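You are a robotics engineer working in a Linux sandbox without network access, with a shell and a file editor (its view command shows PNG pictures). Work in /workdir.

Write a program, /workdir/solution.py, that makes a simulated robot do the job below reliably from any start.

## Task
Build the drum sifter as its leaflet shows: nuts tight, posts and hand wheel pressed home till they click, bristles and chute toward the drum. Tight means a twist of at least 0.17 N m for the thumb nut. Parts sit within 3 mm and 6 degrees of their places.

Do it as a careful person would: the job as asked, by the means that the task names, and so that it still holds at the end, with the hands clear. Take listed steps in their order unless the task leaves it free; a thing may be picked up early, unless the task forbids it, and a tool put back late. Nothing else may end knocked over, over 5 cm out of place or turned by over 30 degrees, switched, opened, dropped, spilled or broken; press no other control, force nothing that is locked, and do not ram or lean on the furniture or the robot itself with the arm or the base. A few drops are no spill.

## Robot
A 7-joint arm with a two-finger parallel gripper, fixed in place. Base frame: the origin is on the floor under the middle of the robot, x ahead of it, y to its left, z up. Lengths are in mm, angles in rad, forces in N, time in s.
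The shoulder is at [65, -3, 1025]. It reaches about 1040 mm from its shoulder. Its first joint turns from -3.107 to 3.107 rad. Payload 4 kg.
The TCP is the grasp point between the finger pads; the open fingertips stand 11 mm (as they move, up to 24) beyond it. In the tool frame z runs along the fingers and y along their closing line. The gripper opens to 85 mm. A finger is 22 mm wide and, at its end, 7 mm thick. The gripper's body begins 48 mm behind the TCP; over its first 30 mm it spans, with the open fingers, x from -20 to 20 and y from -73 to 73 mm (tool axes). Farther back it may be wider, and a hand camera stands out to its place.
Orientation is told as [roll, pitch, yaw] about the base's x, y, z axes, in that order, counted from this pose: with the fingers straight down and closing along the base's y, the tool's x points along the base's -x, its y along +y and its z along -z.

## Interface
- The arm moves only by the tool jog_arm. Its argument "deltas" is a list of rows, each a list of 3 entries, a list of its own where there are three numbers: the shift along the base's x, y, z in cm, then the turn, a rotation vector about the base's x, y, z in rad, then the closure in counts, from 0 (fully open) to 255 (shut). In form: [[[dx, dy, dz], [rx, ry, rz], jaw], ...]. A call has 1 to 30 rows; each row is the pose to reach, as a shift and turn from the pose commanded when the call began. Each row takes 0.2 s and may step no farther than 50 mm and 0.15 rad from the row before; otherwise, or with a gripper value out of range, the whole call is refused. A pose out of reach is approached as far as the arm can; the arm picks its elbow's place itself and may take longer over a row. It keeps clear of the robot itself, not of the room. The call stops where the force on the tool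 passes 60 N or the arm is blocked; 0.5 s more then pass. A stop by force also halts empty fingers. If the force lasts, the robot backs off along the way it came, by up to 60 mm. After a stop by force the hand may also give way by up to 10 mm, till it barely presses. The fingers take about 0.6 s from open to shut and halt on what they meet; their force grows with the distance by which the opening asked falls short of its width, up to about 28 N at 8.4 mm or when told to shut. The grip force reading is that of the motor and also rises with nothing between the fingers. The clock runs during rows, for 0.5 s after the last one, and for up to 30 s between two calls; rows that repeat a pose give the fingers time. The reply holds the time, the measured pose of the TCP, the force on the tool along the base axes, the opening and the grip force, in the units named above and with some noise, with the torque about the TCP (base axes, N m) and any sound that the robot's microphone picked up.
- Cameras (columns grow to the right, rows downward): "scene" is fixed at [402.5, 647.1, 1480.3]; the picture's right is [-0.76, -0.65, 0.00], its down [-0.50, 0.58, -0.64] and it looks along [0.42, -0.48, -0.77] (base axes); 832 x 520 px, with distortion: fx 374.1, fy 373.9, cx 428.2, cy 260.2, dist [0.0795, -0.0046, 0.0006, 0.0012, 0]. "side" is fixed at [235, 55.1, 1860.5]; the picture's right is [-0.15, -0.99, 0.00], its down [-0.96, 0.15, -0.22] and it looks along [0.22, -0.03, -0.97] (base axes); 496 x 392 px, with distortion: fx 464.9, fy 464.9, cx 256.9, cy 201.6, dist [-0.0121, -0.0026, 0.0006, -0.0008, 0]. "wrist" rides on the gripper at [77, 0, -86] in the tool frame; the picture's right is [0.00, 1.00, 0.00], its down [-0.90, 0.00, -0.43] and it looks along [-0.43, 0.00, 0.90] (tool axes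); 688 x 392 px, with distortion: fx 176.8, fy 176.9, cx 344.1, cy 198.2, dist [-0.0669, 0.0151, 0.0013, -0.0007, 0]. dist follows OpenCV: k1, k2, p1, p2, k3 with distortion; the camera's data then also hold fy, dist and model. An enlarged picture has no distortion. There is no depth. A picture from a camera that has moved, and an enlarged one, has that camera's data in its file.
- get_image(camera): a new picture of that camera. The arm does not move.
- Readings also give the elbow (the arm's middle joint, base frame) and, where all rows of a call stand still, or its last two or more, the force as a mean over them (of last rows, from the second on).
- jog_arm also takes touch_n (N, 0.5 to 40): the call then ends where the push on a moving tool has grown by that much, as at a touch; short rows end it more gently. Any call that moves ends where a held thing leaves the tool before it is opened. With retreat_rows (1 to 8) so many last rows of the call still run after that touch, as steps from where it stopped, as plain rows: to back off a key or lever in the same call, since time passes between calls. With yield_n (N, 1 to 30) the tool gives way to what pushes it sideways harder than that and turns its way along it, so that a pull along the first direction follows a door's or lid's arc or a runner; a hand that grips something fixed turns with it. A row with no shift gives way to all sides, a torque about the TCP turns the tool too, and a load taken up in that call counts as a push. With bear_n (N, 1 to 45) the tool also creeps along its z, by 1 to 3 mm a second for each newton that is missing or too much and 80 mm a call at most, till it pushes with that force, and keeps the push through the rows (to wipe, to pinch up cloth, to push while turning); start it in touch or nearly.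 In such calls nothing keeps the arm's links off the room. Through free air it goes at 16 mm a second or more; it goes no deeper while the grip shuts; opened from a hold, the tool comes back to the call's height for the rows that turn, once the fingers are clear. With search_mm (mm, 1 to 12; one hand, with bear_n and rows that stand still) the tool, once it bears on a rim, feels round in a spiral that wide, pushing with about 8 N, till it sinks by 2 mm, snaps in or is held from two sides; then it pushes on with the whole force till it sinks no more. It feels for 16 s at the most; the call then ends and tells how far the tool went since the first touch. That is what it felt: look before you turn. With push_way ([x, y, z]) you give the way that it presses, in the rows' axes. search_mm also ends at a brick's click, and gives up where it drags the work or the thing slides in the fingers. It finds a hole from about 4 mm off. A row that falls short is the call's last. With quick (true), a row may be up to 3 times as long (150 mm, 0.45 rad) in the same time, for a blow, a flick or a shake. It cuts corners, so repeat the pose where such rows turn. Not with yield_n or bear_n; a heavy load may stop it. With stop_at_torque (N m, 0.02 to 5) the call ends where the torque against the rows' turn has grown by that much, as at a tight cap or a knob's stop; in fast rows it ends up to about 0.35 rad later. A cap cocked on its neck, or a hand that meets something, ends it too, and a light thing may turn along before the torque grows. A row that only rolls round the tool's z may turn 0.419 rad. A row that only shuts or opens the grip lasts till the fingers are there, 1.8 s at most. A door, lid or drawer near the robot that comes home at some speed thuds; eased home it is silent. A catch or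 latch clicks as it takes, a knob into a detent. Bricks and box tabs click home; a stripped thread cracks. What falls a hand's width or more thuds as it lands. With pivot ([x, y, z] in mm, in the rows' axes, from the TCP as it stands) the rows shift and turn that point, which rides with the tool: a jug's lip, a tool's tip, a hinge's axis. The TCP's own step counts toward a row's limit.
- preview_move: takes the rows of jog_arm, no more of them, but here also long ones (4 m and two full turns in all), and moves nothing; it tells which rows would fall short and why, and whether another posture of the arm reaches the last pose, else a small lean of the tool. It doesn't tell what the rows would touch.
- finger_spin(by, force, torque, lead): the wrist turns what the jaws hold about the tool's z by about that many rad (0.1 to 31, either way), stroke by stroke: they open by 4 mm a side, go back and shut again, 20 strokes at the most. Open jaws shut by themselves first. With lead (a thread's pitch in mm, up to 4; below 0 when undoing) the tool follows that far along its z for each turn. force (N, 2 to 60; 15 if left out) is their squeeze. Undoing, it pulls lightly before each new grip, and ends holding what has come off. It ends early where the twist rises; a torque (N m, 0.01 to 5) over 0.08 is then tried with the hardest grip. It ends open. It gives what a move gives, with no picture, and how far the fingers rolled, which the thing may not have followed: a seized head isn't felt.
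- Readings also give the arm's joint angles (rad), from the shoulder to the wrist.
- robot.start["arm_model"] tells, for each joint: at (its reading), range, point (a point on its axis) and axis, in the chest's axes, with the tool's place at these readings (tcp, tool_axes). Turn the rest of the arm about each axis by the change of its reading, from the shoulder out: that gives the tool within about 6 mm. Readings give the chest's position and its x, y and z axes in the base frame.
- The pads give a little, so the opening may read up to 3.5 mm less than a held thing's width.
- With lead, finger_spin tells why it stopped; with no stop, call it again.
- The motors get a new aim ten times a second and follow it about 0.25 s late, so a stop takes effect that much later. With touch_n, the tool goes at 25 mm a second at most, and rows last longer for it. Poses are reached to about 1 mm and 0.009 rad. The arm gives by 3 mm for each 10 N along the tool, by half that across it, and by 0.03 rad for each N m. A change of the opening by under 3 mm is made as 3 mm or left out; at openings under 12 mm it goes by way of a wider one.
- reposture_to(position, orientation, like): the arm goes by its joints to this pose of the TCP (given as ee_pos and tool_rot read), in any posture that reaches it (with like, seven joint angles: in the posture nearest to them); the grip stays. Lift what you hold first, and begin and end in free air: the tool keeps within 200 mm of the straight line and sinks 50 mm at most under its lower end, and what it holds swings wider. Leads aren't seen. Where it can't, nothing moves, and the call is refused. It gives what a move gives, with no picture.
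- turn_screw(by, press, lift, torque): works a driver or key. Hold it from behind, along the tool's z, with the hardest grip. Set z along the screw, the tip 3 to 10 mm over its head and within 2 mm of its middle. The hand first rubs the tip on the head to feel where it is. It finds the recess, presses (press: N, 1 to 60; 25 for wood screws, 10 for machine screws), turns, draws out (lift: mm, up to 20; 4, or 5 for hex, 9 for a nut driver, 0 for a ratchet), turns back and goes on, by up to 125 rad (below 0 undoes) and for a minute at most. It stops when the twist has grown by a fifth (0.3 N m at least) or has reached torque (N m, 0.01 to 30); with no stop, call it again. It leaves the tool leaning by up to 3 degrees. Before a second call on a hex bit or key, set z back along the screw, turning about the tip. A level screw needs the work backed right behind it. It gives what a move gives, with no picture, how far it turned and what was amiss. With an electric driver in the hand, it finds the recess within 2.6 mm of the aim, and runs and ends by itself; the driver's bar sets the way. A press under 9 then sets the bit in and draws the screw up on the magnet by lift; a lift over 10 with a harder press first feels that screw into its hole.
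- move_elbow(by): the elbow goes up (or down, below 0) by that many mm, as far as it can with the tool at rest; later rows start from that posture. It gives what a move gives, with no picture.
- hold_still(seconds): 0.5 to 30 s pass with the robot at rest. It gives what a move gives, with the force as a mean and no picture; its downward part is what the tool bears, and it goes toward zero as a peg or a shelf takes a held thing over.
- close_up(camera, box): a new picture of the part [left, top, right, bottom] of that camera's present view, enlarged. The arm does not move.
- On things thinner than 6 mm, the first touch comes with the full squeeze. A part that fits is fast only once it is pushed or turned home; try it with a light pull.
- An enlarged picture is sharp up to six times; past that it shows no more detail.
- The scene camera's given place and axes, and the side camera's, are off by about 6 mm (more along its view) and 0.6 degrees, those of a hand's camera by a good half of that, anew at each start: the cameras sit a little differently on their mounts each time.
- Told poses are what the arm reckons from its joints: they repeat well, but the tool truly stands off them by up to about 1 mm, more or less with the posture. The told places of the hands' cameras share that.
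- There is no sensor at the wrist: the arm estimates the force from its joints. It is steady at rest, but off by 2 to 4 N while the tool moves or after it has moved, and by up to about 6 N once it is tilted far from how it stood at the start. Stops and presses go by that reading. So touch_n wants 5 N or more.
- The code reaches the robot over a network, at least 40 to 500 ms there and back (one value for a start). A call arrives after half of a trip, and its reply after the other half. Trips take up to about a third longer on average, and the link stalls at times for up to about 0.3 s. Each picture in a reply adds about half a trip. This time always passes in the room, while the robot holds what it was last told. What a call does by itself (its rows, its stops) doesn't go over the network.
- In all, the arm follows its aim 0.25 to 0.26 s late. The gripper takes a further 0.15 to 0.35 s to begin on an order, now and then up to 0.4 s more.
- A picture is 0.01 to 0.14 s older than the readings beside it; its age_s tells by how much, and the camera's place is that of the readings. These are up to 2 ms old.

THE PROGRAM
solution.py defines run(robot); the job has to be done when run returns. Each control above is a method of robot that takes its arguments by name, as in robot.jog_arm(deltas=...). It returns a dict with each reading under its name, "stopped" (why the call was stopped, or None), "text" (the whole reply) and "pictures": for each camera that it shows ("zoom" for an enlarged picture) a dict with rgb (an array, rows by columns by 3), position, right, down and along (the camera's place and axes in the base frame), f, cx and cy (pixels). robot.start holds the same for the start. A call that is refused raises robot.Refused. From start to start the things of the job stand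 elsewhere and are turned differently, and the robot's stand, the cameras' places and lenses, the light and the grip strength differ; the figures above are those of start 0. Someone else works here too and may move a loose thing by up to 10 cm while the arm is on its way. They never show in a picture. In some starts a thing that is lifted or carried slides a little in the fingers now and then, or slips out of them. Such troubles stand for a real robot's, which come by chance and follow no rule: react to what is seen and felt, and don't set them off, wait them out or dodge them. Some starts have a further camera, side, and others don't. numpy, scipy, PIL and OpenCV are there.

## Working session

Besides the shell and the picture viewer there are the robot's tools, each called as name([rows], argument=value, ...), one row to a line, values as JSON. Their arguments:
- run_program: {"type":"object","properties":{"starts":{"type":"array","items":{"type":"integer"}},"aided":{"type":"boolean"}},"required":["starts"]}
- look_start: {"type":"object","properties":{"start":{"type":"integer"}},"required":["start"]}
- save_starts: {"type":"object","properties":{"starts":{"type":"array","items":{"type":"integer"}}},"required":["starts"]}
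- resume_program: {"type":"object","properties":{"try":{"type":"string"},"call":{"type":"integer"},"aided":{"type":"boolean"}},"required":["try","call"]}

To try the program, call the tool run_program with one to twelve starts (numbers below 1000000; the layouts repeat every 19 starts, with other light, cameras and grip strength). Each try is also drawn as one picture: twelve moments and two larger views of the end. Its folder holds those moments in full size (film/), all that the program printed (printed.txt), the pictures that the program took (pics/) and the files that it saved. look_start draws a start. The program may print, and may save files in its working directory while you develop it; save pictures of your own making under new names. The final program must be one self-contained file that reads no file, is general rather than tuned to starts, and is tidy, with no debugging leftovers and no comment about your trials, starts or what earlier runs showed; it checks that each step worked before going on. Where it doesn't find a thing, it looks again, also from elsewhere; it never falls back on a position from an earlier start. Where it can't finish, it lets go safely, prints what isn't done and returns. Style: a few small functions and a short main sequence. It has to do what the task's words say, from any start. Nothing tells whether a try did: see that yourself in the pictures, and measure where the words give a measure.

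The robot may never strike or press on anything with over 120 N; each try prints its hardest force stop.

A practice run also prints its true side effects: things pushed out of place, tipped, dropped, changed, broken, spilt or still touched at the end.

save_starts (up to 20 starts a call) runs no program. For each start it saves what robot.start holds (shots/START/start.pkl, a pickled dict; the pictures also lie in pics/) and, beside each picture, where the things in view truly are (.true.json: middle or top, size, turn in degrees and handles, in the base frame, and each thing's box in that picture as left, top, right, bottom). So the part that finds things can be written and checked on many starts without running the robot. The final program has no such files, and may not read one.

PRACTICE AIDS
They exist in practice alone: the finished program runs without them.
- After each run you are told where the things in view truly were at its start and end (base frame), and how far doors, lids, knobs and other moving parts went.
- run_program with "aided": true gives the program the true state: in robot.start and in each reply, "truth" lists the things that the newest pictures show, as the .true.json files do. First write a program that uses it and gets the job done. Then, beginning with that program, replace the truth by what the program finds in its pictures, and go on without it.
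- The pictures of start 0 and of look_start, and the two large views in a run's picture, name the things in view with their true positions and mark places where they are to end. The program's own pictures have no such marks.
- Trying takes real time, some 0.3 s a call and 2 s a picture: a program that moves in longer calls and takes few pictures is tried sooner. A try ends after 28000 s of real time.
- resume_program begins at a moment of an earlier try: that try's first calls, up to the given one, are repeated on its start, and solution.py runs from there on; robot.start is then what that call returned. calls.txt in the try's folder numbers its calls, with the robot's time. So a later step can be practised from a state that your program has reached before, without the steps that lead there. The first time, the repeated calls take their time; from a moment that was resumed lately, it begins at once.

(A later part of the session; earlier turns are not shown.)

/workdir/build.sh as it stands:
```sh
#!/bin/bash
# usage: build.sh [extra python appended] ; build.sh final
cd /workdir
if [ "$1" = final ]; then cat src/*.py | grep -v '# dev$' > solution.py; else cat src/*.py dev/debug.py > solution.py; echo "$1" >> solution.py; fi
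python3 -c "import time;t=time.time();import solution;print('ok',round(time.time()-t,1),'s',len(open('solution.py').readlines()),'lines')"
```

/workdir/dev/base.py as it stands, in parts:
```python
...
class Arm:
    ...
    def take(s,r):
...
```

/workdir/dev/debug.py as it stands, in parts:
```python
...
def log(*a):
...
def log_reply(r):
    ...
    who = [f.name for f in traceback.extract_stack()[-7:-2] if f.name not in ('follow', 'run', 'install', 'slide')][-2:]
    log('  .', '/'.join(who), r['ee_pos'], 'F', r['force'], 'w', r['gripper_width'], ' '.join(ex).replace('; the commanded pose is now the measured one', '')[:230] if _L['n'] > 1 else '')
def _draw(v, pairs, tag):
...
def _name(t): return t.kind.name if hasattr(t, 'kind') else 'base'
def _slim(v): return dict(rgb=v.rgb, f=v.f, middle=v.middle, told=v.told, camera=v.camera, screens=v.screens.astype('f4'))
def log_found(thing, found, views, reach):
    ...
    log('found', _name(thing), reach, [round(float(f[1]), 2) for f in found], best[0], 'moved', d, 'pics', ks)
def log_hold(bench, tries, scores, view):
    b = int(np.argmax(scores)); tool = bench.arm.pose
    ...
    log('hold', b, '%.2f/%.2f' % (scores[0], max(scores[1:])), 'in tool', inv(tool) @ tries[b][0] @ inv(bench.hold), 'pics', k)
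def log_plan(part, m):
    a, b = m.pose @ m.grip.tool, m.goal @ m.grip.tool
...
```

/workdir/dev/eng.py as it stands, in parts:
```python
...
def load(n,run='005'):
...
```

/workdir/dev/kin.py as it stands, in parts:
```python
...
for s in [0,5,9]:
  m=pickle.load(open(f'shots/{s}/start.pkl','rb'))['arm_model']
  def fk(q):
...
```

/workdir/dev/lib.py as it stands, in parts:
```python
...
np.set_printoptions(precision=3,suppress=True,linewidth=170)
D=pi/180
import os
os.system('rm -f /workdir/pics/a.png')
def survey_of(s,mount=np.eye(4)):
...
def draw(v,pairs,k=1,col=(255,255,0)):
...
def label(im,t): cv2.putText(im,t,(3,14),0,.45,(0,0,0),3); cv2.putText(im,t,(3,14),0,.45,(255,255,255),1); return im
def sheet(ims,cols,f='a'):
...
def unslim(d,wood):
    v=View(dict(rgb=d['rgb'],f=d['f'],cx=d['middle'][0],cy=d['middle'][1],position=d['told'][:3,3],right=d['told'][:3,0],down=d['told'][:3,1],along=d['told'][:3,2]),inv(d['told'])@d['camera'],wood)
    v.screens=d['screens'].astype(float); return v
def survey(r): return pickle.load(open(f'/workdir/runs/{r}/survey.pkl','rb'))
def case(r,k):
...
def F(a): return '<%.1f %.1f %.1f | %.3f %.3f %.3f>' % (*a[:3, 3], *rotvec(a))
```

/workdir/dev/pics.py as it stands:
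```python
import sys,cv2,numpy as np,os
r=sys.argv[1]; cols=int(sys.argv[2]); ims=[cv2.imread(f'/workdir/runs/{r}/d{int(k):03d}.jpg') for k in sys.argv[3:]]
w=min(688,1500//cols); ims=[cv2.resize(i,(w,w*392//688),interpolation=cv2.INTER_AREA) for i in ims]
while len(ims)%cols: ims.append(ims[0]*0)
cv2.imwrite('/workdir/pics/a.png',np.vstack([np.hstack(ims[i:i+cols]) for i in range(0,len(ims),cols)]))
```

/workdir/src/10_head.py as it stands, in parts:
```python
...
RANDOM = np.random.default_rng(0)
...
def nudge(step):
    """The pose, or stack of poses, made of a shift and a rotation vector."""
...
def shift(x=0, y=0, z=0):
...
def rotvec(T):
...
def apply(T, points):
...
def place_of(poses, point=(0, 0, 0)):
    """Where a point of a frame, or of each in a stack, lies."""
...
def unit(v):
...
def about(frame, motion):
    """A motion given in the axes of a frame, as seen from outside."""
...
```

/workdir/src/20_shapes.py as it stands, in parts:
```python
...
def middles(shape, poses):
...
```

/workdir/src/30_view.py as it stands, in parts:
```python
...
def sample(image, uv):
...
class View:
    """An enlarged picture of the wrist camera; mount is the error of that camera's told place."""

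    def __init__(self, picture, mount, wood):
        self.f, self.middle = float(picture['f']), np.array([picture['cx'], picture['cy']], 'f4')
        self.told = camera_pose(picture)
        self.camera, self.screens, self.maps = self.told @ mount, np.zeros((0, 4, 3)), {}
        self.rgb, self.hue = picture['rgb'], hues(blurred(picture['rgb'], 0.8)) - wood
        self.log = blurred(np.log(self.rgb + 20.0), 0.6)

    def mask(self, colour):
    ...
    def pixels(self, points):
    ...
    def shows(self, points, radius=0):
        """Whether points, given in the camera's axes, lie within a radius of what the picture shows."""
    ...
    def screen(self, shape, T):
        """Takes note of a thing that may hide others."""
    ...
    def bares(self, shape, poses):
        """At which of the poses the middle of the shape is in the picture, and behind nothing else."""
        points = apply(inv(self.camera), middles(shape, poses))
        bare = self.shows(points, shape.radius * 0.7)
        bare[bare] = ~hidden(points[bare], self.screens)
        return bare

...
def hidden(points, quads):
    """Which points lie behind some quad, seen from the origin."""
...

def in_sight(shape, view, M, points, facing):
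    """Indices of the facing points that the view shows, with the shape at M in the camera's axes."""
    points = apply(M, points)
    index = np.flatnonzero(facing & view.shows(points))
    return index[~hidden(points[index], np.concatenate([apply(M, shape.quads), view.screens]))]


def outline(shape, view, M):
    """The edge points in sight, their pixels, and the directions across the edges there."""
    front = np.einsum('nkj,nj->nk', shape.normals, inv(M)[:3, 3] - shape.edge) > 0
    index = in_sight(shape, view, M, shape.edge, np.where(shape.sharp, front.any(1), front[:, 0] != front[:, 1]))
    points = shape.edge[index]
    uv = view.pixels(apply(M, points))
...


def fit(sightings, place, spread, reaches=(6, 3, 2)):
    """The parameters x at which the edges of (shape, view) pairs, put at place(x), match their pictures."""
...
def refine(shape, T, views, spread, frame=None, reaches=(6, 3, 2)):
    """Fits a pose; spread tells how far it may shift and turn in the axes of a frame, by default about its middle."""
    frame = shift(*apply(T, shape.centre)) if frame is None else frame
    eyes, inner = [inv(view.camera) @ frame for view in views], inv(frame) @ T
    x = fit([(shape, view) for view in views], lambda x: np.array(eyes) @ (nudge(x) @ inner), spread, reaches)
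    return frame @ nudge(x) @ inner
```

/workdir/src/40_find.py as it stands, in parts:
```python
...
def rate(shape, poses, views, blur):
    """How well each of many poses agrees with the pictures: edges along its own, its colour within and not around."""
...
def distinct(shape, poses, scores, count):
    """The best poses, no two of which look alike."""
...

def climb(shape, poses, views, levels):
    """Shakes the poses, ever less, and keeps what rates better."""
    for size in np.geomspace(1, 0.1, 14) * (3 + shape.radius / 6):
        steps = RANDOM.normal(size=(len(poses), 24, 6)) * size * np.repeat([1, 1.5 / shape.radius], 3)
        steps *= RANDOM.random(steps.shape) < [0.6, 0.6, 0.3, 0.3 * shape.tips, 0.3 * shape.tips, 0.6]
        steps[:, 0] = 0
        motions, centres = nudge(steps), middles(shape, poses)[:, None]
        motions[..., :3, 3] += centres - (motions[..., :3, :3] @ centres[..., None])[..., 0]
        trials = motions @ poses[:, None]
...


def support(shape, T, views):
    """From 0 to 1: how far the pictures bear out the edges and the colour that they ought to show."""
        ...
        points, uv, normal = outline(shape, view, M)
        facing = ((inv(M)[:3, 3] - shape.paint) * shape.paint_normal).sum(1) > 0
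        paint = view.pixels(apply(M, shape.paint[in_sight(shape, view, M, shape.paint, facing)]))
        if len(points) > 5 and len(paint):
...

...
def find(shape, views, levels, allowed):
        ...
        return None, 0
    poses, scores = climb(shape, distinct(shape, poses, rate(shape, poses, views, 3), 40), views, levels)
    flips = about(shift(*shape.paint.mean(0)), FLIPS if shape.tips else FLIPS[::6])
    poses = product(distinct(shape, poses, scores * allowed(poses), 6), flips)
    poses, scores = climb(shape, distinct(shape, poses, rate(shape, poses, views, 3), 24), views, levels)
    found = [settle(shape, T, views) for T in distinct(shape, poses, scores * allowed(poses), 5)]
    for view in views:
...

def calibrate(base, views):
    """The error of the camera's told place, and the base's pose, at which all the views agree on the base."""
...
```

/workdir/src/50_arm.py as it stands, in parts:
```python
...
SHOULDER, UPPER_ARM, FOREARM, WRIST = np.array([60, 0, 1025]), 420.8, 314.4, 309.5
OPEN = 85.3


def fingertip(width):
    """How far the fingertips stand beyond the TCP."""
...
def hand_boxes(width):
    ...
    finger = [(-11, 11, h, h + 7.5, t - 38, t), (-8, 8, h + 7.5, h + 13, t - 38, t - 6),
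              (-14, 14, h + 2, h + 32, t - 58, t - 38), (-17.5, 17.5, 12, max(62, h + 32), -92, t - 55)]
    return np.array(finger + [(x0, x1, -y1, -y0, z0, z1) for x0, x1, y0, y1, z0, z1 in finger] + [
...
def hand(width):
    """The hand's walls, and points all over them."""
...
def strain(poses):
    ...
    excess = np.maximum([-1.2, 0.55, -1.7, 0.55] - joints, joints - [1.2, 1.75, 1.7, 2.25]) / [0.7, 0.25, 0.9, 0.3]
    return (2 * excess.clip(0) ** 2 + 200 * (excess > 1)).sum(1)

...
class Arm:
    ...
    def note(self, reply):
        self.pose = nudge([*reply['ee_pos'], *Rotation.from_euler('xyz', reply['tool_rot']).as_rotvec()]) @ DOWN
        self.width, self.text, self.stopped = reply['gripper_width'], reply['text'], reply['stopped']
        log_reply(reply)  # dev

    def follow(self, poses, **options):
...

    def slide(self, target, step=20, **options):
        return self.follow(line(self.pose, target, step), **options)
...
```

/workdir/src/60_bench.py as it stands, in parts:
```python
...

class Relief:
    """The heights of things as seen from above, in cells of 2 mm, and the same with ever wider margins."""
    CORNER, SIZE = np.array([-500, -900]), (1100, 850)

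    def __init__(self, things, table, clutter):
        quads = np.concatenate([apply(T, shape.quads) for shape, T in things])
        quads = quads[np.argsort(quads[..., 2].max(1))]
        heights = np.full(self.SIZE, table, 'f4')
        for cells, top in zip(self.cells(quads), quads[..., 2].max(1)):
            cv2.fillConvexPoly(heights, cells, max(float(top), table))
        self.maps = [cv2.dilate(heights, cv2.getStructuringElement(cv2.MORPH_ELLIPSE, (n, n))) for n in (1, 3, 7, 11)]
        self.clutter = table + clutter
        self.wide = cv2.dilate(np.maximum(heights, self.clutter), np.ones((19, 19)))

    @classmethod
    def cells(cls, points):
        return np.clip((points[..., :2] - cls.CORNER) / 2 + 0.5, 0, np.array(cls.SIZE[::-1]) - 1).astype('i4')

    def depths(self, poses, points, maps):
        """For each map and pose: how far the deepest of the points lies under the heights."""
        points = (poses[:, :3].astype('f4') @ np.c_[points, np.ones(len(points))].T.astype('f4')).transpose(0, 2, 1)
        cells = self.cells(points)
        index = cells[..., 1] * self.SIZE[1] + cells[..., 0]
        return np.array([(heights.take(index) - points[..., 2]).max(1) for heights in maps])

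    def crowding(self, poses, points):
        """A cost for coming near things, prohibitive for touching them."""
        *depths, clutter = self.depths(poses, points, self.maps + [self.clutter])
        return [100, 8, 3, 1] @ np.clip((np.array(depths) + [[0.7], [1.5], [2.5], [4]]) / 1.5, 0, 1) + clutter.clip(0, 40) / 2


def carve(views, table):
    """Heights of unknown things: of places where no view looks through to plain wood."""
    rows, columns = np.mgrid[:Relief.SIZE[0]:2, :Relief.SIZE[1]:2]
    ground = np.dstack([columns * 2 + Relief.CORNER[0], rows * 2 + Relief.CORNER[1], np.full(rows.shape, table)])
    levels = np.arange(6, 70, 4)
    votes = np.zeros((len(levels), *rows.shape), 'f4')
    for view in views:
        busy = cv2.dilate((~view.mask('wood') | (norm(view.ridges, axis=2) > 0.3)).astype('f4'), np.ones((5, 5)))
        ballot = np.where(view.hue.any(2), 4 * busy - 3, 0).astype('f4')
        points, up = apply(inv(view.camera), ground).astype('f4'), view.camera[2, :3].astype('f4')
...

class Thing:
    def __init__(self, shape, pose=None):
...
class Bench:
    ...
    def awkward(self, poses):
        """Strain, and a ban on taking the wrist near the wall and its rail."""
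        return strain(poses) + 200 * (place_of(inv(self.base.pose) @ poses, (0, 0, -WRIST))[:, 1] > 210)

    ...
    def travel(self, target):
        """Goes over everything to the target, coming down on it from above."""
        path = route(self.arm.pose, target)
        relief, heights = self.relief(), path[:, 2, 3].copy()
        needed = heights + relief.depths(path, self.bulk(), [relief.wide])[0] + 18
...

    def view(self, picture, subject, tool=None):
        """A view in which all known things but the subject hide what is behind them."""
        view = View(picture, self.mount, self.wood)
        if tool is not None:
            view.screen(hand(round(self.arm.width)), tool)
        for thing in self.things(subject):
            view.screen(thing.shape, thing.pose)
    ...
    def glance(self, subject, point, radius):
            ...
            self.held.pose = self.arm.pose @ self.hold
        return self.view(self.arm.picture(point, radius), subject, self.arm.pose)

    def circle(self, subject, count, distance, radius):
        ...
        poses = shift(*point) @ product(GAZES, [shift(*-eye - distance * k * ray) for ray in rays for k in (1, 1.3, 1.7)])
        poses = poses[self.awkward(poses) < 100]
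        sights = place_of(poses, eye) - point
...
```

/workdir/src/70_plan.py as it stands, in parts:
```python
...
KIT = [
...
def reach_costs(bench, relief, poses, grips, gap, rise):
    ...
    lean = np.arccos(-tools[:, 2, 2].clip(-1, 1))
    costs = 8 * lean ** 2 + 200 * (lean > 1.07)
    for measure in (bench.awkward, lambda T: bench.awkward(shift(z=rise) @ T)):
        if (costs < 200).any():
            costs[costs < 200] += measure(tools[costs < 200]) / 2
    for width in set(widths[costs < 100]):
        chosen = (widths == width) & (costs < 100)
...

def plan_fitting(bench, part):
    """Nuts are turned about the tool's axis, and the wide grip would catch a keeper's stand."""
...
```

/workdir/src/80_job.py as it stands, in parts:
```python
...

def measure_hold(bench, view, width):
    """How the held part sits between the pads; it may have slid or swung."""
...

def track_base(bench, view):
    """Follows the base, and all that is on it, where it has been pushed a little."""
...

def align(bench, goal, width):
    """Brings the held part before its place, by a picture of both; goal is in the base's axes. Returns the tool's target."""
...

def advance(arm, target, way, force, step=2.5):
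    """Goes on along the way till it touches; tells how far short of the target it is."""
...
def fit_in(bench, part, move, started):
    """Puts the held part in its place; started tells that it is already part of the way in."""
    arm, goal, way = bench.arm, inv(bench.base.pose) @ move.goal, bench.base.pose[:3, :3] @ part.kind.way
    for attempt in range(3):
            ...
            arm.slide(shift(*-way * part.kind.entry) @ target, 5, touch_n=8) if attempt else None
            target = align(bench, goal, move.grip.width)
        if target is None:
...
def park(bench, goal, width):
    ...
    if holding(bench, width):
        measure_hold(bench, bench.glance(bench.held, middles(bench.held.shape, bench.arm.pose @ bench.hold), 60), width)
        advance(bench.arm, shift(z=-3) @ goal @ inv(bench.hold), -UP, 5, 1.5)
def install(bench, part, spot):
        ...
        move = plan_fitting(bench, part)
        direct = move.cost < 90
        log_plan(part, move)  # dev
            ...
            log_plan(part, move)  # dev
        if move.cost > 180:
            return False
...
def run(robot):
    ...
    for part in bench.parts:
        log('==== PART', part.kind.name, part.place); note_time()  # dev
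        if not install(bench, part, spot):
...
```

View /workdir/pics/a.png

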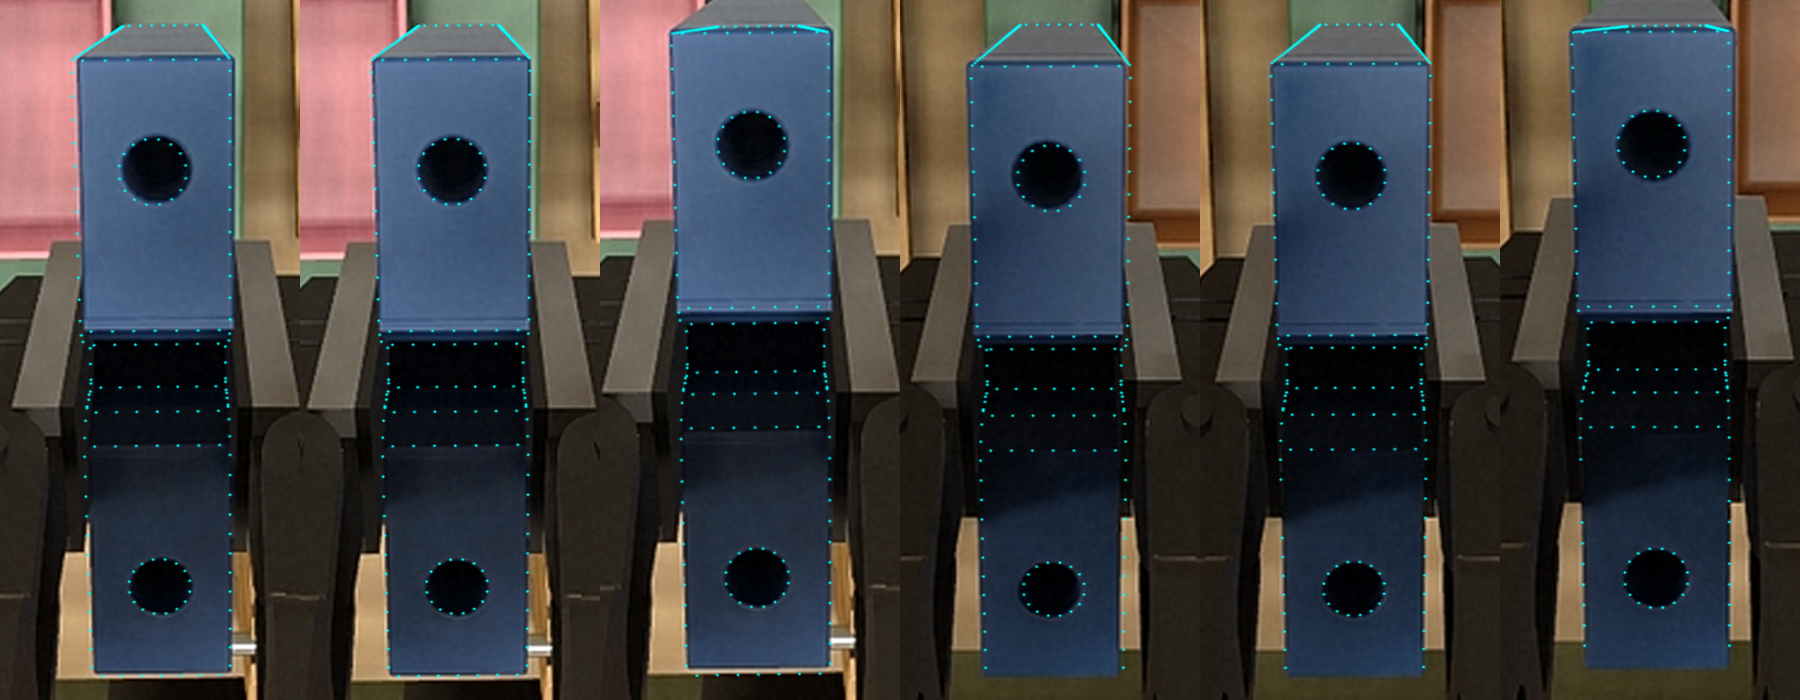

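```bash
cd /workdir; grep 'found' runs/016_start12/log.txt | head -18 | cut -c1-110; tail -4 runs/016_start12/log.txt | cut -c1-200; sed -n '/PART stand <120/,/PART stand <-/p' runs/016_start5/log.txt | cut -c1-130 | grep 'lay\|hold\|change'; cd dev; python3 pics.py 016_start5 3 4 11 34 43 49 57
```

```text
   96 found drum None [0.54] <340.3 -121.9 799.7 | 0.000 0.000 -1.431> moved  pics []
   96 found long pan None [0.63] <350.8 226.8 737.5 | -0.000 0.000 -0.194> moved  pics []
   96 found brush None [0.64] <497.1 -102.1 746.9 | 0.000 0.000 -1.596> moved  pics []
   96 found hopper None [0.64] <333.5 443.2 786.8 | 0.000 -0.000 -0.134> moved  pics []
   96 found stand None [0.6] <546.6 468.4 746.6 | 0.000 -0.000 1.661> moved  pics []
   96 found stand None [0.49] <541.7 517.2 848.0 | -2.111 -2.327 -0.000> moved  pics []
   96 found short pan None [0.64] <347.4 89.5 737.7 | -0.000 -0.000 -1.830> moved  pics []
   96 found keeper None [0.7] <447.8 382.9 748.5 | 0.068 -0.110 1.292> moved  pics []
   96 found keeper None [0.69] <589.2 354.4 747.4 | 0.085 0.081 -1.697> moved  pics []
   96 found wheel None [0.48] <465.8 -264.0 739.7 | 0.000 -0.000 0.906> moved  pics []
   96 found nut None [0.73] <665.2 379.9 739.2 | -0.000 0.000 -2.954> moved  pics []
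   96 found nut None [0.7] <723.0 428.2 738.1 | 0.000 0.000 -2.837> moved  pics []
   96 found nut None [0.67] <508.2 583.9 743.4 | -0.000 0.000 -2.300> moved  pics []
   96 found nut None [0.69] <397.9 612.4 736.9 | 0.000 -0.000 -1.977> moved  pics []
   96 found post None [0.63] <587.6 -203.1 747.3 | 0.000 -0.000 2.483> moved  pics []
   96 found post None [0.58] <588.9 -153.2 746.8 | 0.000 0.000 1.621> moved  pics []
   96 found post None [0.56] <590.1 -103.1 747.3 | 0.000 -0.000 0.683> moved  pics []
   96 found post None [0.39] <591.2 -53.0 746.8 | 0.000 0.000 -0.141> moved  pics []
  219 ==== PART stand <120.0 0.0 18.0 | 0.000 0.000 0.000>
  219 real 324
  222   . circle/travel [491.7, 145.1, 870.3] F [-0.7, 1.0, -2.6] w 9.9 out of reach, approached as far as the arm can: row 3 (row 3: joint 1 at its end (1 is at the shoulder); short by 47.0 mm and 0.
  224   . circle/travel [491.5, 150.2, 875.4] F [0.0, -0.7, -1.4] w 9.9 out of reach, approached as far as the arm can: row 2 (row 2: joint 1, 6 at its end (1 is at the shoulder); short by 19.0 mm and
  247 hold 0 0.68/0.62 in tool <-0.3 -1.0 -0.8 | 0.000 0.004 0.001> pics 20
  247 change <0.1 0.3 0.8 | -0.000 -0.004 -0.002>
  256   . lay/advance [524.5, -125.9, 911.1] F [-1.2, -0.6, -0.2] w 17.8 
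  262   . lay/advance [523.5, -126.8, 849.6] F [-0.5, -0.8, 0.5] w 17.8 stopped in row 27: the force on the tool changed by as muc
```

View /workdir/pics/a.png

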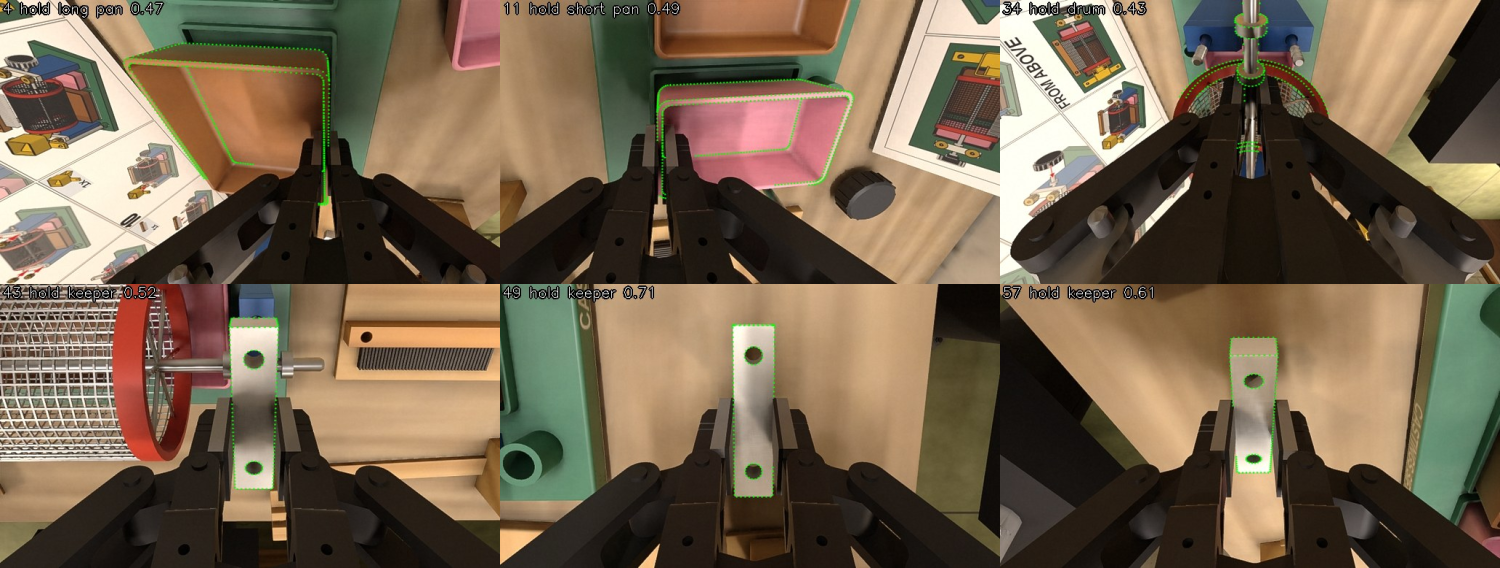

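```bash
cd /workdir; sed -n '/PART short/,$p' runs/016_start12/log.txt | cut -c1-330 | tail -22; tail -3 runs/016_start12/calls.txt | cut -c1-300; ls runs/016_start12/pics | tail -3; python3 -c "
import pickle;d=pickle.load(open('shots/12/start.pkl','rb'));print([k for k in d]);print(d['arm_model'])"
```

```text
  196   . pick/grip [354.2, 118.3, 774.5] F [-0.8, -0.1, -0.3] w 2.9 
  198   . <module> [354.9, 118.2, 809.2] F [-0.7, -0.2, -2.3] w 2.9 
  204   . align/travel [524.2, 44.3, 811.8] F [-0.2, -0.2, -0.2] w 2.9 
  204 found base track [0.57] <524.4 145.4 737.2 | 0.000 0.000 -1.569> moved [0.2, -0.2, -0.0] pics [12]
  204 hold 2 0.36/0.48 in tool <2.6 1.0 -1.2 | -0.003 0.011 0.004> pics 13
  204 change <-2.5 -0.8 1.1 | 0.003 -0.011 -0.005>
  206   . fit_in/align [521.7, 44.4, 811.2] F [-0.5, 0.4, -1.1] w 2.9 
  206 found base track [0.61] <524.5 145.3 737.2 | 0.000 0.000 -1.569> moved [0.1, -0.1, -0.0] pics [14]
  206 hold 0 0.51/0.47 in tool <0.3 -0.1 0.3 | 0.001 0.000 -0.001> pics 15
  206 change <-0.2 0.2 -0.3 | -0.001 -0.000 0.001>
  208   . fit_in/align [521.7, 44.6, 810.8] F [-1.0, 0.6, -0.3] w 2.9 
  211   . lay/advance [521.1, 45.2, 792.0] F [-0.6, -1.0, -0.1] w 2.9 stopped in row 10: the force on the tool changed by as much as was asked; the commanded pose now lies on the row's line, as far along as the tool got
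  212   . release/grip [521.3, 45.2, 791.9] F [-1.2, -1.4, -1.3] w 9.9 
  213   . <module>/release [521.6, 41.2, 841.8] F [-0.1, -0.3, -0.8] w 9.9 
  216   . circle/travel [437.4, 36.5, 874.3] F [0.1, 0.0, 0.3] w 9.9 
  219   . circle/travel [495.0, 110.2, 857.2] F [-0.7, 0.3, -1.9] w 9.9 
  219 found short pan 98.1 [0.62, 0.62] <524.2 73.7 755.7 | 0.000 -0.000 -1.568> moved [-0.0, -0.1, -0.2] pics [16, 17]
  219 offset short pan 0.61 0.552 0.00109 False
  219 ==== PART stand <120.0 0.0 18.0 | 0.000 0.000 0.000>
  219 real 324
  222   . circle/travel [491.7, 145.1, 870.3] F [-0.7, 1.0, -2.6] w 9.9 out of reach, approached as far as the arm can: row 3 (row 3: joint 1 at its end (1 is at the shoulder); short by 47.0 mm and 0.07 rad)
  224   . circle/travel [491.5, 150.2, 875.4] F [0.0, -0.7, -1.4] w 9.9 out of reach, approached as far as the arm can: row 2 (row 2: joint 1, 6 at its end (1 is at the shoulder); short by 19.0 mm and 0.087 rad)
115 222.6 s close_up
116 223.8 s jog_arm
117 224.1 s close_up
136_zoom.png
138_zoom.json
138_zoom.png
['stopped', 'text', 'time_s', 'ee_pos', 'tool_rot', 'force', 'moment', 'gripper_width', 'grip_force', 'joint angles', 'elbow', 'chest position', 'chest axes', 'pictures', 'arm_model']
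{'at': [1.08909, 0.39026, 0.00401, 1.37323, 0.00227, 1.37619, 2.05687], 'range': [[-3.05433, 3.05433], [-2.19911, 2.19911], [-3.05433, 3.05433], [0.03491, 2.53073], [-3.05433, 3.05433], [-2.04204, 2.04204], [-3.05433, 3.05433]], 'point': [[60.0, 0.0, -128.4], [64.8, -2.5, 0.0], [107.5, 65.5, 194.6], [138.9, 139.4, 389.1], [228.8, 323.3, 349.1], [277.1, 415.3, 328.8], [277.7, 415.4, 161.4]], 'axis': [[0.0, 0.0, 1.0], [-0.8862, 0.4632, 0.0], [-0.1763, -0.3372, -0.9248], [-0.8845, 0.4665, -0.0015], [-0.4581, -0.868, 0.1916], [-0.8847, 0.4661, -0.0036], [-0.004, 0.0001, 1.0]], 'slides': [False, False, False, False, False, False, False], 'tcp': [278.2, 415.4, 19.4], 'tool_axes': [[-1.0, -0.0013, -0.004], [-0.0013, 1.0, -0.0001], [0.004, -0.0001, -1.0]]}
```

```bash
cd /workdir; cp -r src /tmp/src_016; python3 - <<'E'
import re
def sub(f,a,b,n=1):
    s=open(f).read(); assert s.count(a)>=1,(f,a); open(f,'w').write(s.replace(a,b) if n==0 else s.replace(a,b,n))
f='src/30_view.py'
sub(f,'''def in_sight(shape, view, M, points, facing):
    """Indices of the facing points that the view shows, with the shape at M in the camera's axes."""
    points = apply(M, points)
    index = np.flatnonzero(facing & view.shows(points))
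''','''def in_sight(shape, view, M, points, facing):
    """Indices of the points that the view shows of the shape at M in its axes, thinned out as they face it less."""
    points = apply(M, points)
    index = np.flatnonzero((facing > np.arange(len(points)) * 0.618 % 1) & view.shows(points))
''')
sub(f,'''    front = np.einsum('nkj,nj->nk', shape.normals, inv(M)[:3, 3] - shape.edge) > 0
    index = in_sight(shape, view, M, shape.edge, np.where(shape.sharp, front.any(1), front[:, 0] != front[:, 1]))
''','''    rays = unit(inv(M)[:3, 3] - shape.edge)
    a, b = np.einsum('nkj,nj->kn', shape.normals, rays) > 0
    facing = np.where(shape.sharp, a | b, a != b) * 1.2 * norm(np.cross(rays, shape.tangent), axis=1)
    index = in_sight(shape, view, M, shape.edge, facing)
''')
sub(f,'''    frame = shift(*apply(T, shape.centre)) if frame is None else frame
    eyes, inner = [inv(view.camera) @ frame for view in views], inv(frame) @ T
    x = fit([(shape, view) for view in views], lambda x: np.array(eyes) @ (nudge(x) @ inner), spread, reaches)
''','''    frame = shift(*apply(T, shape.centre)) if frame is None else frame
    eyes, inner = np.reshape([inv(view.camera) @ frame for view in views], (-1, 4, 4)), inv(frame) @ T
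    x = fit([(shape, view) for view in views], lambda x: eyes @ (nudge(x) @ inner), spread, reaches)
''')
sub(f,'''        """At which of the poses the middle of the shape is in the picture, and behind nothing else."""''','''        """At which of the poses the middle of the shape is in the picture, and behind nothing but the hand."""''')
sub(f,'''hidden(points[bare], self.screens)''','''hidden(points[bare], self.screens[self.fingers:])''')
sub(f,'''    def __init__(self, picture, mount, wood):''','''    def __init__(self, picture, mount, wood, hand=np.zeros((0, 4, 3))):''')
sub(f,'''        self.camera, self.screens, self.maps = self.told @ mount, np.zeros((0, 4, 3)), {}
''','''        self.camera, self.maps = self.told @ mount, {}
        self.screens, self.fingers = apply(inv(self.camera), hand), len(hand)
''')
f='src/40_find.py'
sub(f,'''        facing = ((inv(M)[:3, 3] - shape.paint) * shape.paint_normal).sum(1) > 0
''','''        facing = 1.5 * (unit(inv(M)[:3, 3] - shape.paint) * shape.paint_normal).sum(1)
''')
sub(f,'''def climb(shape, poses, views, levels):
    """Shakes the poses, ever less, and keeps what rates better."""
    for size in np.geomspace(1, 0.1, 14) * (3 + shape.radius / 6):
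        steps = RANDOM.normal(size=(len(poses), 24, 6)) * size * np.repeat([1, 1.5 / shape.radius], 3)
        steps *= RANDOM.random(steps.shape) < [0.6, 0.6, 0.3, 0.3 * shape.tips, 0.3 * shape.tips, 0.6]
        steps[:, 0] = 0
        motions, centres = nudge(steps), middles(shape, poses)[:, None]
''','''def climb(shape, poses, views, levels, freedom, frame=np.eye(4)):
    """Shakes the poses, ever less, and keeps what rates better; freedom tells how often along and about a frame's axes."""
    for size in np.geomspace(1, 0.1, 14) * (3 + shape.radius / 6):
        steps = RANDOM.normal(size=(len(poses), 24, 6)) * size * np.repeat([1, 1.5 / shape.radius], 3)
        steps *= RANDOM.random(steps.shape) < freedom
        steps[:, 0] = 0
        motions, centres = about(shift(*-place_of(frame)) @ frame, nudge(steps)), middles(shape, poses)[:, None]
''')
sub(f,'''    poses, scores = climb(shape, distinct(shape, poses, rate(shape, poses, views, 3), 40), views, levels)
''','''    freedom = [0.6, 0.6, 0.3, 0.3 * shape.tips, 0.3 * shape.tips, 0.6]
    poses, scores = climb(shape, distinct(shape, poses, rate(shape, poses, views, 3), 40), views, levels, freedom)
''')
sub(f,'''24), views, levels)
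    found''','''24), views, levels, freedom)
    found''')
sub(f,'''def calibrate(''','''def find_held(shape, T, view, pads):
    """The pose of a thing that was at T between the pads, and may have slid or swung there; and its support."""
    freedom = np.array([0.7, 0, 0.7, 0, 0.7, 0])
    steps = RANDOM.normal(size=(4000, 6)) * [16, 0, 10, 0, 0.3, 0] * (RANDOM.random((4000, 6)) < freedom)
    poses = about(pads, nudge(steps)) @ T
    poses, scores = climb(shape, distinct(shape, poses, rate(shape, poses, [view], 6), 16), [view], (0, 9999), freedom, pads)
    poses = [refine(shape, T, [view], [1.5, 0.7, 1, 0.01, 0.015, 0.01], pads, (8, 4, 2))] + [
        refine(shape, pose, [view], [3, 0.7, 3, 0.02, 0.06, 0.02], pads, (10, 6, 3, 2))
        for pose in [T, *distinct(shape, poses, scores, 4)]]
    found = [(pose, support(shape, pose, [view]) * (0.85 if k else 1)) for k, pose in enumerate(poses)]
    log_hold(shape, T, view, pads, found)  # dev
    return max(found, key=lambda f: f[1])


def calibrate(''')
f='src/60_bench.py'
sub(f,'''        view = View(picture, self.mount, self.wood)
        if tool is not None:
            view.screen(hand(round(self.arm.width)), tool)
''','''        view = View(picture, self.mount, self.wood, *fingers)
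''')
sub(f,"def view(self, picture, subject, tool=None):","def view(self, picture, subject, *fingers):")
sub(f,"subject, self.arm.pose)\n","subject, apply(self.arm.pose, hand(round(self.arm.width)).walls))\n")
s=open(f).read()
a=s.index('class Relief:'); b=s.index('class Thing:')
s=s[:a]+'''class Relief:
    """The heights of things as seen from above, in cells of 1 mm, and the same with ever wider margins."""
    CORNER, SIZE = np.array([-300, -800]), (1800, 1500)

    def __init__(self, things, table, clutter):
        quads = np.concatenate([apply(T, shape.quads) for shape, T in things])
        quads = quads[np.argsort(quads[..., 2].max(1))]
        self.heights, self.clutter = np.full(self.SIZE, table, 'f4'), clutter + np.float32(table)
        for cells, top in zip(self.cells(quads), quads[..., 2].max(1)):
            cv2.fillConvexPoly(self.heights, cells, max(float(top), table))

    @cached_property
    def wide(self):
        return cv2.dilate(np.maximum(self.heights, self.clutter), np.ones((37, 37)))

    @cached_property
    def margins(self):
        return [cv2.dilate(self.heights, cv2.getStructuringElement(cv2.MORPH_ELLIPSE, (n, n))) for n in (1, 3, 7, 13)]

    @classmethod
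    def cells(cls, points):
        return np.clip(points[..., :2] - cls.CORNER + 0.5, 0, np.array(cls.SIZE[::-1]) - 1).astype('i4')

    def depths(self, poses, points, maps):
        """For each map and pose: how far the deepest of the points lies under the heights."""
        points = (poses[:, :3].astype('f4') @ np.c_[points, np.ones(len(points))].T.astype('f4')).transpose(0, 2, 1)
        cells = self.cells(points)
        index = cells[..., 1] * self.SIZE[1] + cells[..., 0]
        return np.array([(heights.take(index) - points[..., 2]).max(1) for heights in maps])

    def crowding(self, poses, points):
        """A cost for coming near things, and a ban on running into them."""
        *depths, clutter = self.depths(poses, points, self.margins + [self.clutter])
        nearness = np.clip((np.array(depths) + [[0.5], [1.5], [2.5], [4]]) / 1.5, 0, 1)
        return BAN * (depths[0] > 2) + [40, 15, 6, 2] @ nearness + clutter.clip(0, 40) / 4


def carve(views, table):
    """Heights of unknown things: of places where no view looks through to plain wood."""
    rows, columns = np.mgrid[2:Relief.SIZE[0]:4, 2:Relief.SIZE[1]:4]
    ground = np.dstack([columns + Relief.CORNER[0], rows + Relief.CORNER[1], np.full(rows.shape, table)])
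    levels = np.arange(6, 70, 4)
    votes = np.zeros((len(levels), *rows.shape), 'f4')
    for view in views:
        busy = cv2.dilate((~view.mask('wood') | (norm(view.ridges, axis=2) > 0.3)).astype('f4'), np.ones((5, 5)))
        ballot = np.where(view.hue.any(2), 4 * busy - 3, 0).astype('f4')
        points, up = apply(inv(view.camera), ground).astype('f4'), view.camera[2, :3].astype('f4')
        for vote, level in zip(votes, levels):
            vote += sample(ballot, view.pixels(points + float(level) * up))
    heights = ((votes > 1.5) * levels[:, None, None]).max(0).astype('f4')
    return cv2.resize(heights, Relief.SIZE[::-1], interpolation=cv2.INTER_NEAREST)


'''+s[b:]
open(f,'w').write(s)
sub(f,"strain(poses) + 200 * (place_of","strain(poses) + BAN * (place_of")
sub(f,"self.awkward(poses) < 100]","self.awkward(poses) < BAN]")
sub(f,'''        path = route(self.arm.pose, target)
''','''        self.arm.straighten()
        path = route(self.arm.pose, target)
''')
f='src/50_arm.py'
sub(f,"+ 200 * (excess > 1)","+ BAN * (excess > 1)")
sub(f,"OPEN = 85.3\n","OPEN = 85.3\nBAN = 1000  # the cost of what can't be done\n")
sub(f,'''reply['text'], reply['stopped']
''','''reply['text'], reply['stopped']
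        self.joints = reply['joint angles']
''')
sub(f,'''    def slide(self''','''    def straighten(self):
        """Brings the elbow back on top where it has drifted to one side."""
        if abs(self.joints[2]) > 0.4:
            self.note(self.robot.move_elbow(by=200))

    def slide(self''')
sub(f,'''              (-14, 14, h + 2, h + 32, t - 58, t - 38), (-17.5, 17.5, 12, max(62, h + 32), -92, t - 55)]''',
'''              (-14, 14, h + 2, h + 32, t - 58, t - 41), (-17.5, 17.5, 12, max(62, h + 32), -92, t - 55)]''')
f='src/70_plan.py'
sub(f,"200 * (lean > 1.07)","BAN * (lean > 1.07)")
sub(f,"costs < 200","costs < BAN",0); sub(f,"costs < 100","costs < BAN",0)
f='src/80_job.py'
s=open(f).read()
a=s.index('def measure_hold'); b=s.index('def track_base')
s=s[:a]+'''def measure_hold(bench, width):
    part, tool = bench.held, bench.arm.pose
    view = bench.glance(part, middles(part.shape, tool @ bench.hold), part.shape.radius + 25)
    pose, score = find_held(part.shape, part.pose, view, tool @ shift(z=fingertip(width) - 8))
    if score > 0.2:
        bench.hold = inv(tool) @ pose


'''+s[b:]
a=s.index('def align'); b=s.index('def advance')
s=s[:a]+'''def align(bench, width):
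    """Brings the held part before its place, by pictures of both. Returns the tool's target, if there is room for it."""
    arm, part = bench.arm, bench.held
    back = shift(*-bench.base.pose[:3, :3] @ part.kind.way * part.kind.entry)
    goal = part.place
    for attempt in range(4):
        if not attempt or off > 2:
            cost, goal = best_goal(bench, part, bench.base.pose @ part.place @ part.kind.twins, width)
            goal = inv(bench.base.pose) @ goal
            log('goal', cost)  # dev
            if cost > BAN:
                return None
        target = bench.base.pose @ goal @ inv(bench.hold)
        arm.slide(back @ target, 8) if attempt and off < 2 else bench.travel(shift(z=15) @ back @ target)
        if not holding(bench, width):
            return None
        track_base(bench, bench.glance(bench.base, (place_of(arm.pose) + middles(part.shape, bench.base.pose @ goal)) / 2, 200))
        measure_hold(bench, width)
        change = inv(target) @ bench.base.pose @ goal @ inv(bench.hold)
        off = max(norm(place_of(change)) / 2.5, norm(rotvec(change)) / 0.04)
        log('change', change)  # dev
        if attempt and off < 1:
            break
    arm.slide(back @ target @ change, 5)
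    return target @ change


'''+s[b:]
open(f,'w').write(s)
sub(f,'''    arm, goal, way = bench.arm, inv(bench.base.pose) @ move.goal, bench''','''    arm, way = bench.arm, bench''')
sub(f,"align(bench, goal, move.grip.width)","align(bench, move.grip.width)")
sub(f,"measure_hold(bench, bench.glance(bench.held, middles(bench.held.shape, bench.arm.pose @ bench.hold), 60), width)","measure_hold(bench, width)")
sub(f,"move.cost < 90","move.cost < BAN"); sub(f,"move.cost > 180","move.cost > BAN")
sub(f,"        log('==== PART'","        if skipped(bench, part): continue  # dev\n        log('==== PART'")
f='src/70_plan.py'
sub(f,'''def plan_fitting(''','''def best_goal(bench, part, goals, width):
    """The least cost of bringing the part to one of the goals as it is held, and that goal."""
    costs, index = reach_costs(bench, bench.relief(part), goals, [Grip(inv(bench.hold), width, 0)], 3.5, part.kind.entry)
    return costs[0], goals[index[0]]


def plan_fitting(''')
f='dev/debug.py'
s=open(f).read()
a=s.index('def log_hold'); b=s.index('def log_plan')
s=s[:a]+'''def log_hold(shape, T, view, pads, found):
    b = int(np.argmax([f[1] for f in found])); name = [k.name for k in KIT if k.shape is shape][0]
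    k = _draw(view, [(shape, found[b][0])], 'hold %s %.2f' % (name, found[b][1]))
    pickle.dump(dict(name=name, was=T, found=found, pads=pads, views=[_slim(view)]), open('v%03d.pkl' % k, 'wb'))
    log('hold', b, '%.2f/%.2f' % (found[0][1], max(f[1] for f in found[1:])), inv(pads) @ found[b][0] @ inv(T) @ pads, 'pic', k)
def skipped(bench, part): return False
'''+s[b:]
s=s.replace("'w', r['gripper_width'],","'w', r['gripper_width'], 'q', np.array(r['joint angles'])[[2, 4, 5, 6]],")
s=s.replace(""".replace('; the commanded pose is now the measured one', '')[:230]""",""".replace('; the commanded pose is now the measured one', '').replace(": the force on the tool changed by as much as was asked; the commanded pose now lies on the row's line, as far along as the tool got", ' TOUCH').replace('the tool went since the first touch', 'went')[:230]""")
s=s.replace("screens=v.screens.astype('f4'))","screens=v.screens.astype('f4'), fingers=v.fingers)")
open(f,'w').write(s)
sub('dev/lib.py',"v.screens=d['screens'].astype(float);","v.screens=d['screens'].astype(float); v.fingers=d.get('fingers',len(hand(18).walls));")
sub('dev/lib.py',"D=pi/180","D=pi/180\ndef log(*a): pass\nlog_hold=log_found=log")
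E
cd dev; cat > h2.py <<'E'
from lib import *
ims=[]
for r,ks in [('016_start3',[4,11,18,27,40,47,49,51]),('016_start5',[4,20,34,43,57]),('016_start12',[4,13])]:
  for k in ks:
    d=case(r,k); v=d['views'][0]; pads=d['tool']@shift(z=15); t=time.time()
    T,s=find_held(d['shape'],d['was'],v,pads); print(r,k,d['name'],F(inv(pads)@T@inv(d['was'])@pads),round(s,2),round(support(d['shape'],d['was'],[v]),2),round(time.time()-t,1))
    ims.append(label(cv2.resize(draw(v,[(d['shape'],T)]),None,fx=.55,fy=.55,interpolation=cv2.INTER_AREA),f'{k} {s:.2f}'))
sheet(ims,4)
E
OMP_NUM_THREADS=1 python3 h2.py
```

```text
016_start3 4 long pan <0.5 0.2 -0.6 | 0.002 0.000 0.000> 0.46 0.37 0.3
016_start3 11 short pan <-0.1 0.9 -0.9 | -0.009 -0.036 0.001> 0.4 0.24 0.2
016_start3 18 stand <0.3 0.3 -0.0 | 0.002 -0.001 0.005> 0.64 0.54 0.2
016_start3 27 stand <0.6 -0.5 -0.4 | 0.001 -0.003 0.002> 0.54 0.36 0.2
016_start3 40 drum <0.5 -0.9 -0.3 | -0.001 0.037 -0.005> 0.46 0.25 0.2
016_start3 47 keeper <30.8 -0.3 0.7 | -0.003 -0.006 -0.008> 0.47 0.15 0.2
016_start3 49 keeper <24.6 -0.2 -2.2 | -0.001 -0.011 0.004> 0.49 0.22 0.2
016_start3 51 keeper <18.9 0.1 -6.0 | -0.003 -0.167 -0.001> 0.44 0.23 0.2
016_start5 4 long pan <0.3 1.0 -0.2 | 0.008 -0.006 -0.005> 0.46 0.38 0.2
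016_start5 20 stand <-0.2 -1.0 -0.8 | 0.000 0.004 0.002> 0.61 0.26 0.2
016_start5 34 drum <0.3 1.5 -0.9 | 0.004 0.087 0.003> 0.41 0.21 0.2
016_start5 43 keeper <-0.1 -0.2 0.4 | 0.000 -0.002 -0.000> 0.49 0.46 0.2
016_start5 57 keeper <-0.6 -1.1 0.8 | 0.000 -0.003 -0.000> 0.59 0.26 0.2
016_start12 4 long pan <1.5 0.9 -0.8 | 0.005 -0.001 -0.001> 0.41 0.25 0.2
016_start12 13 short pan <2.8 1.0 -1.1 | -0.003 0.011 0.004> 0.4 0.31 0.2
```

View /workdir/pics/a.png

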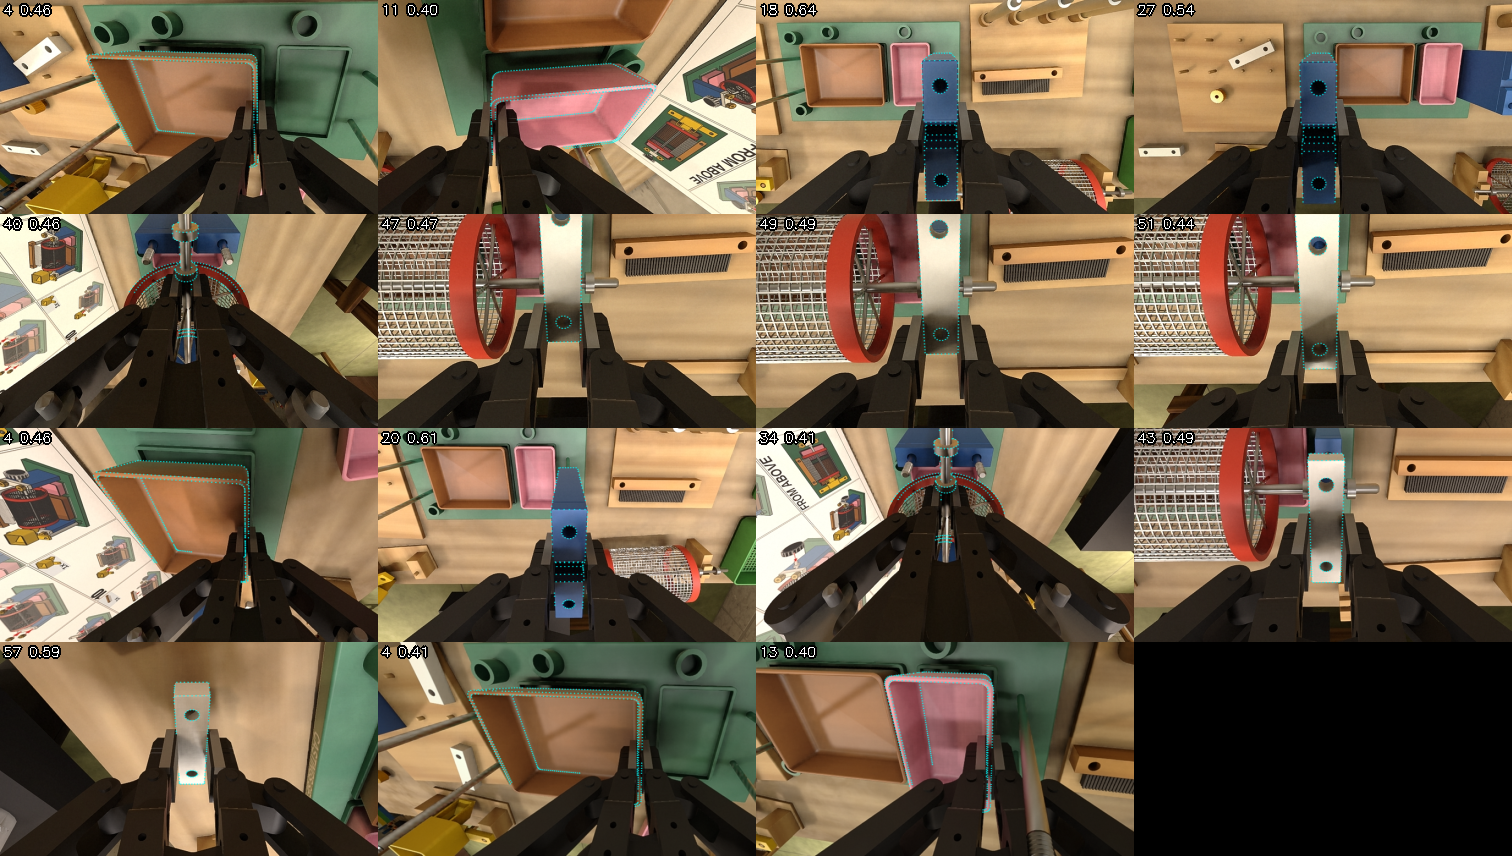

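```bash
cd /workdir; python3 - <<'E'
import pickle
P=[pickle.load(open(f'shots/{s}/start.pkl','rb'))['ee_pos'] for s in range(19)]
print(P[:4], pickle.load(open('shots/19/start.pkl','rb'))['ee_pos'] if __import__('os').path.exists('shots/19') else '')
s=open('dev/debug.py').read()
s=s.replace("def skipped(bench, part): return False\n","""_STARTS = %r
ONLY = {}
def skipped(bench, part):
    k = int(norm(np.array(_STARTS) - bench.arm.robot.start['ee_pos'], axis=1).argmin())
    return k in ONLY and part.kind.name.split()[-1] not in ONLY[k]
""" % P)
open('dev/debug.py','w').write(s)
E
./build.sh "ONLY={13:'post brush hopper',14:'post brush hopper',15:'stand drum wheel',17:'stand drum keeper nut wheel',7:'post brush hopper'}"
```

```text
[[270.4, 372.0, 990.1], [133.3, 439.5, 1017.4], [276.7, 386.4, 1008.4], [435.9, 175.4, 995.2]] 
ok 1.8 s 1259 lines
```

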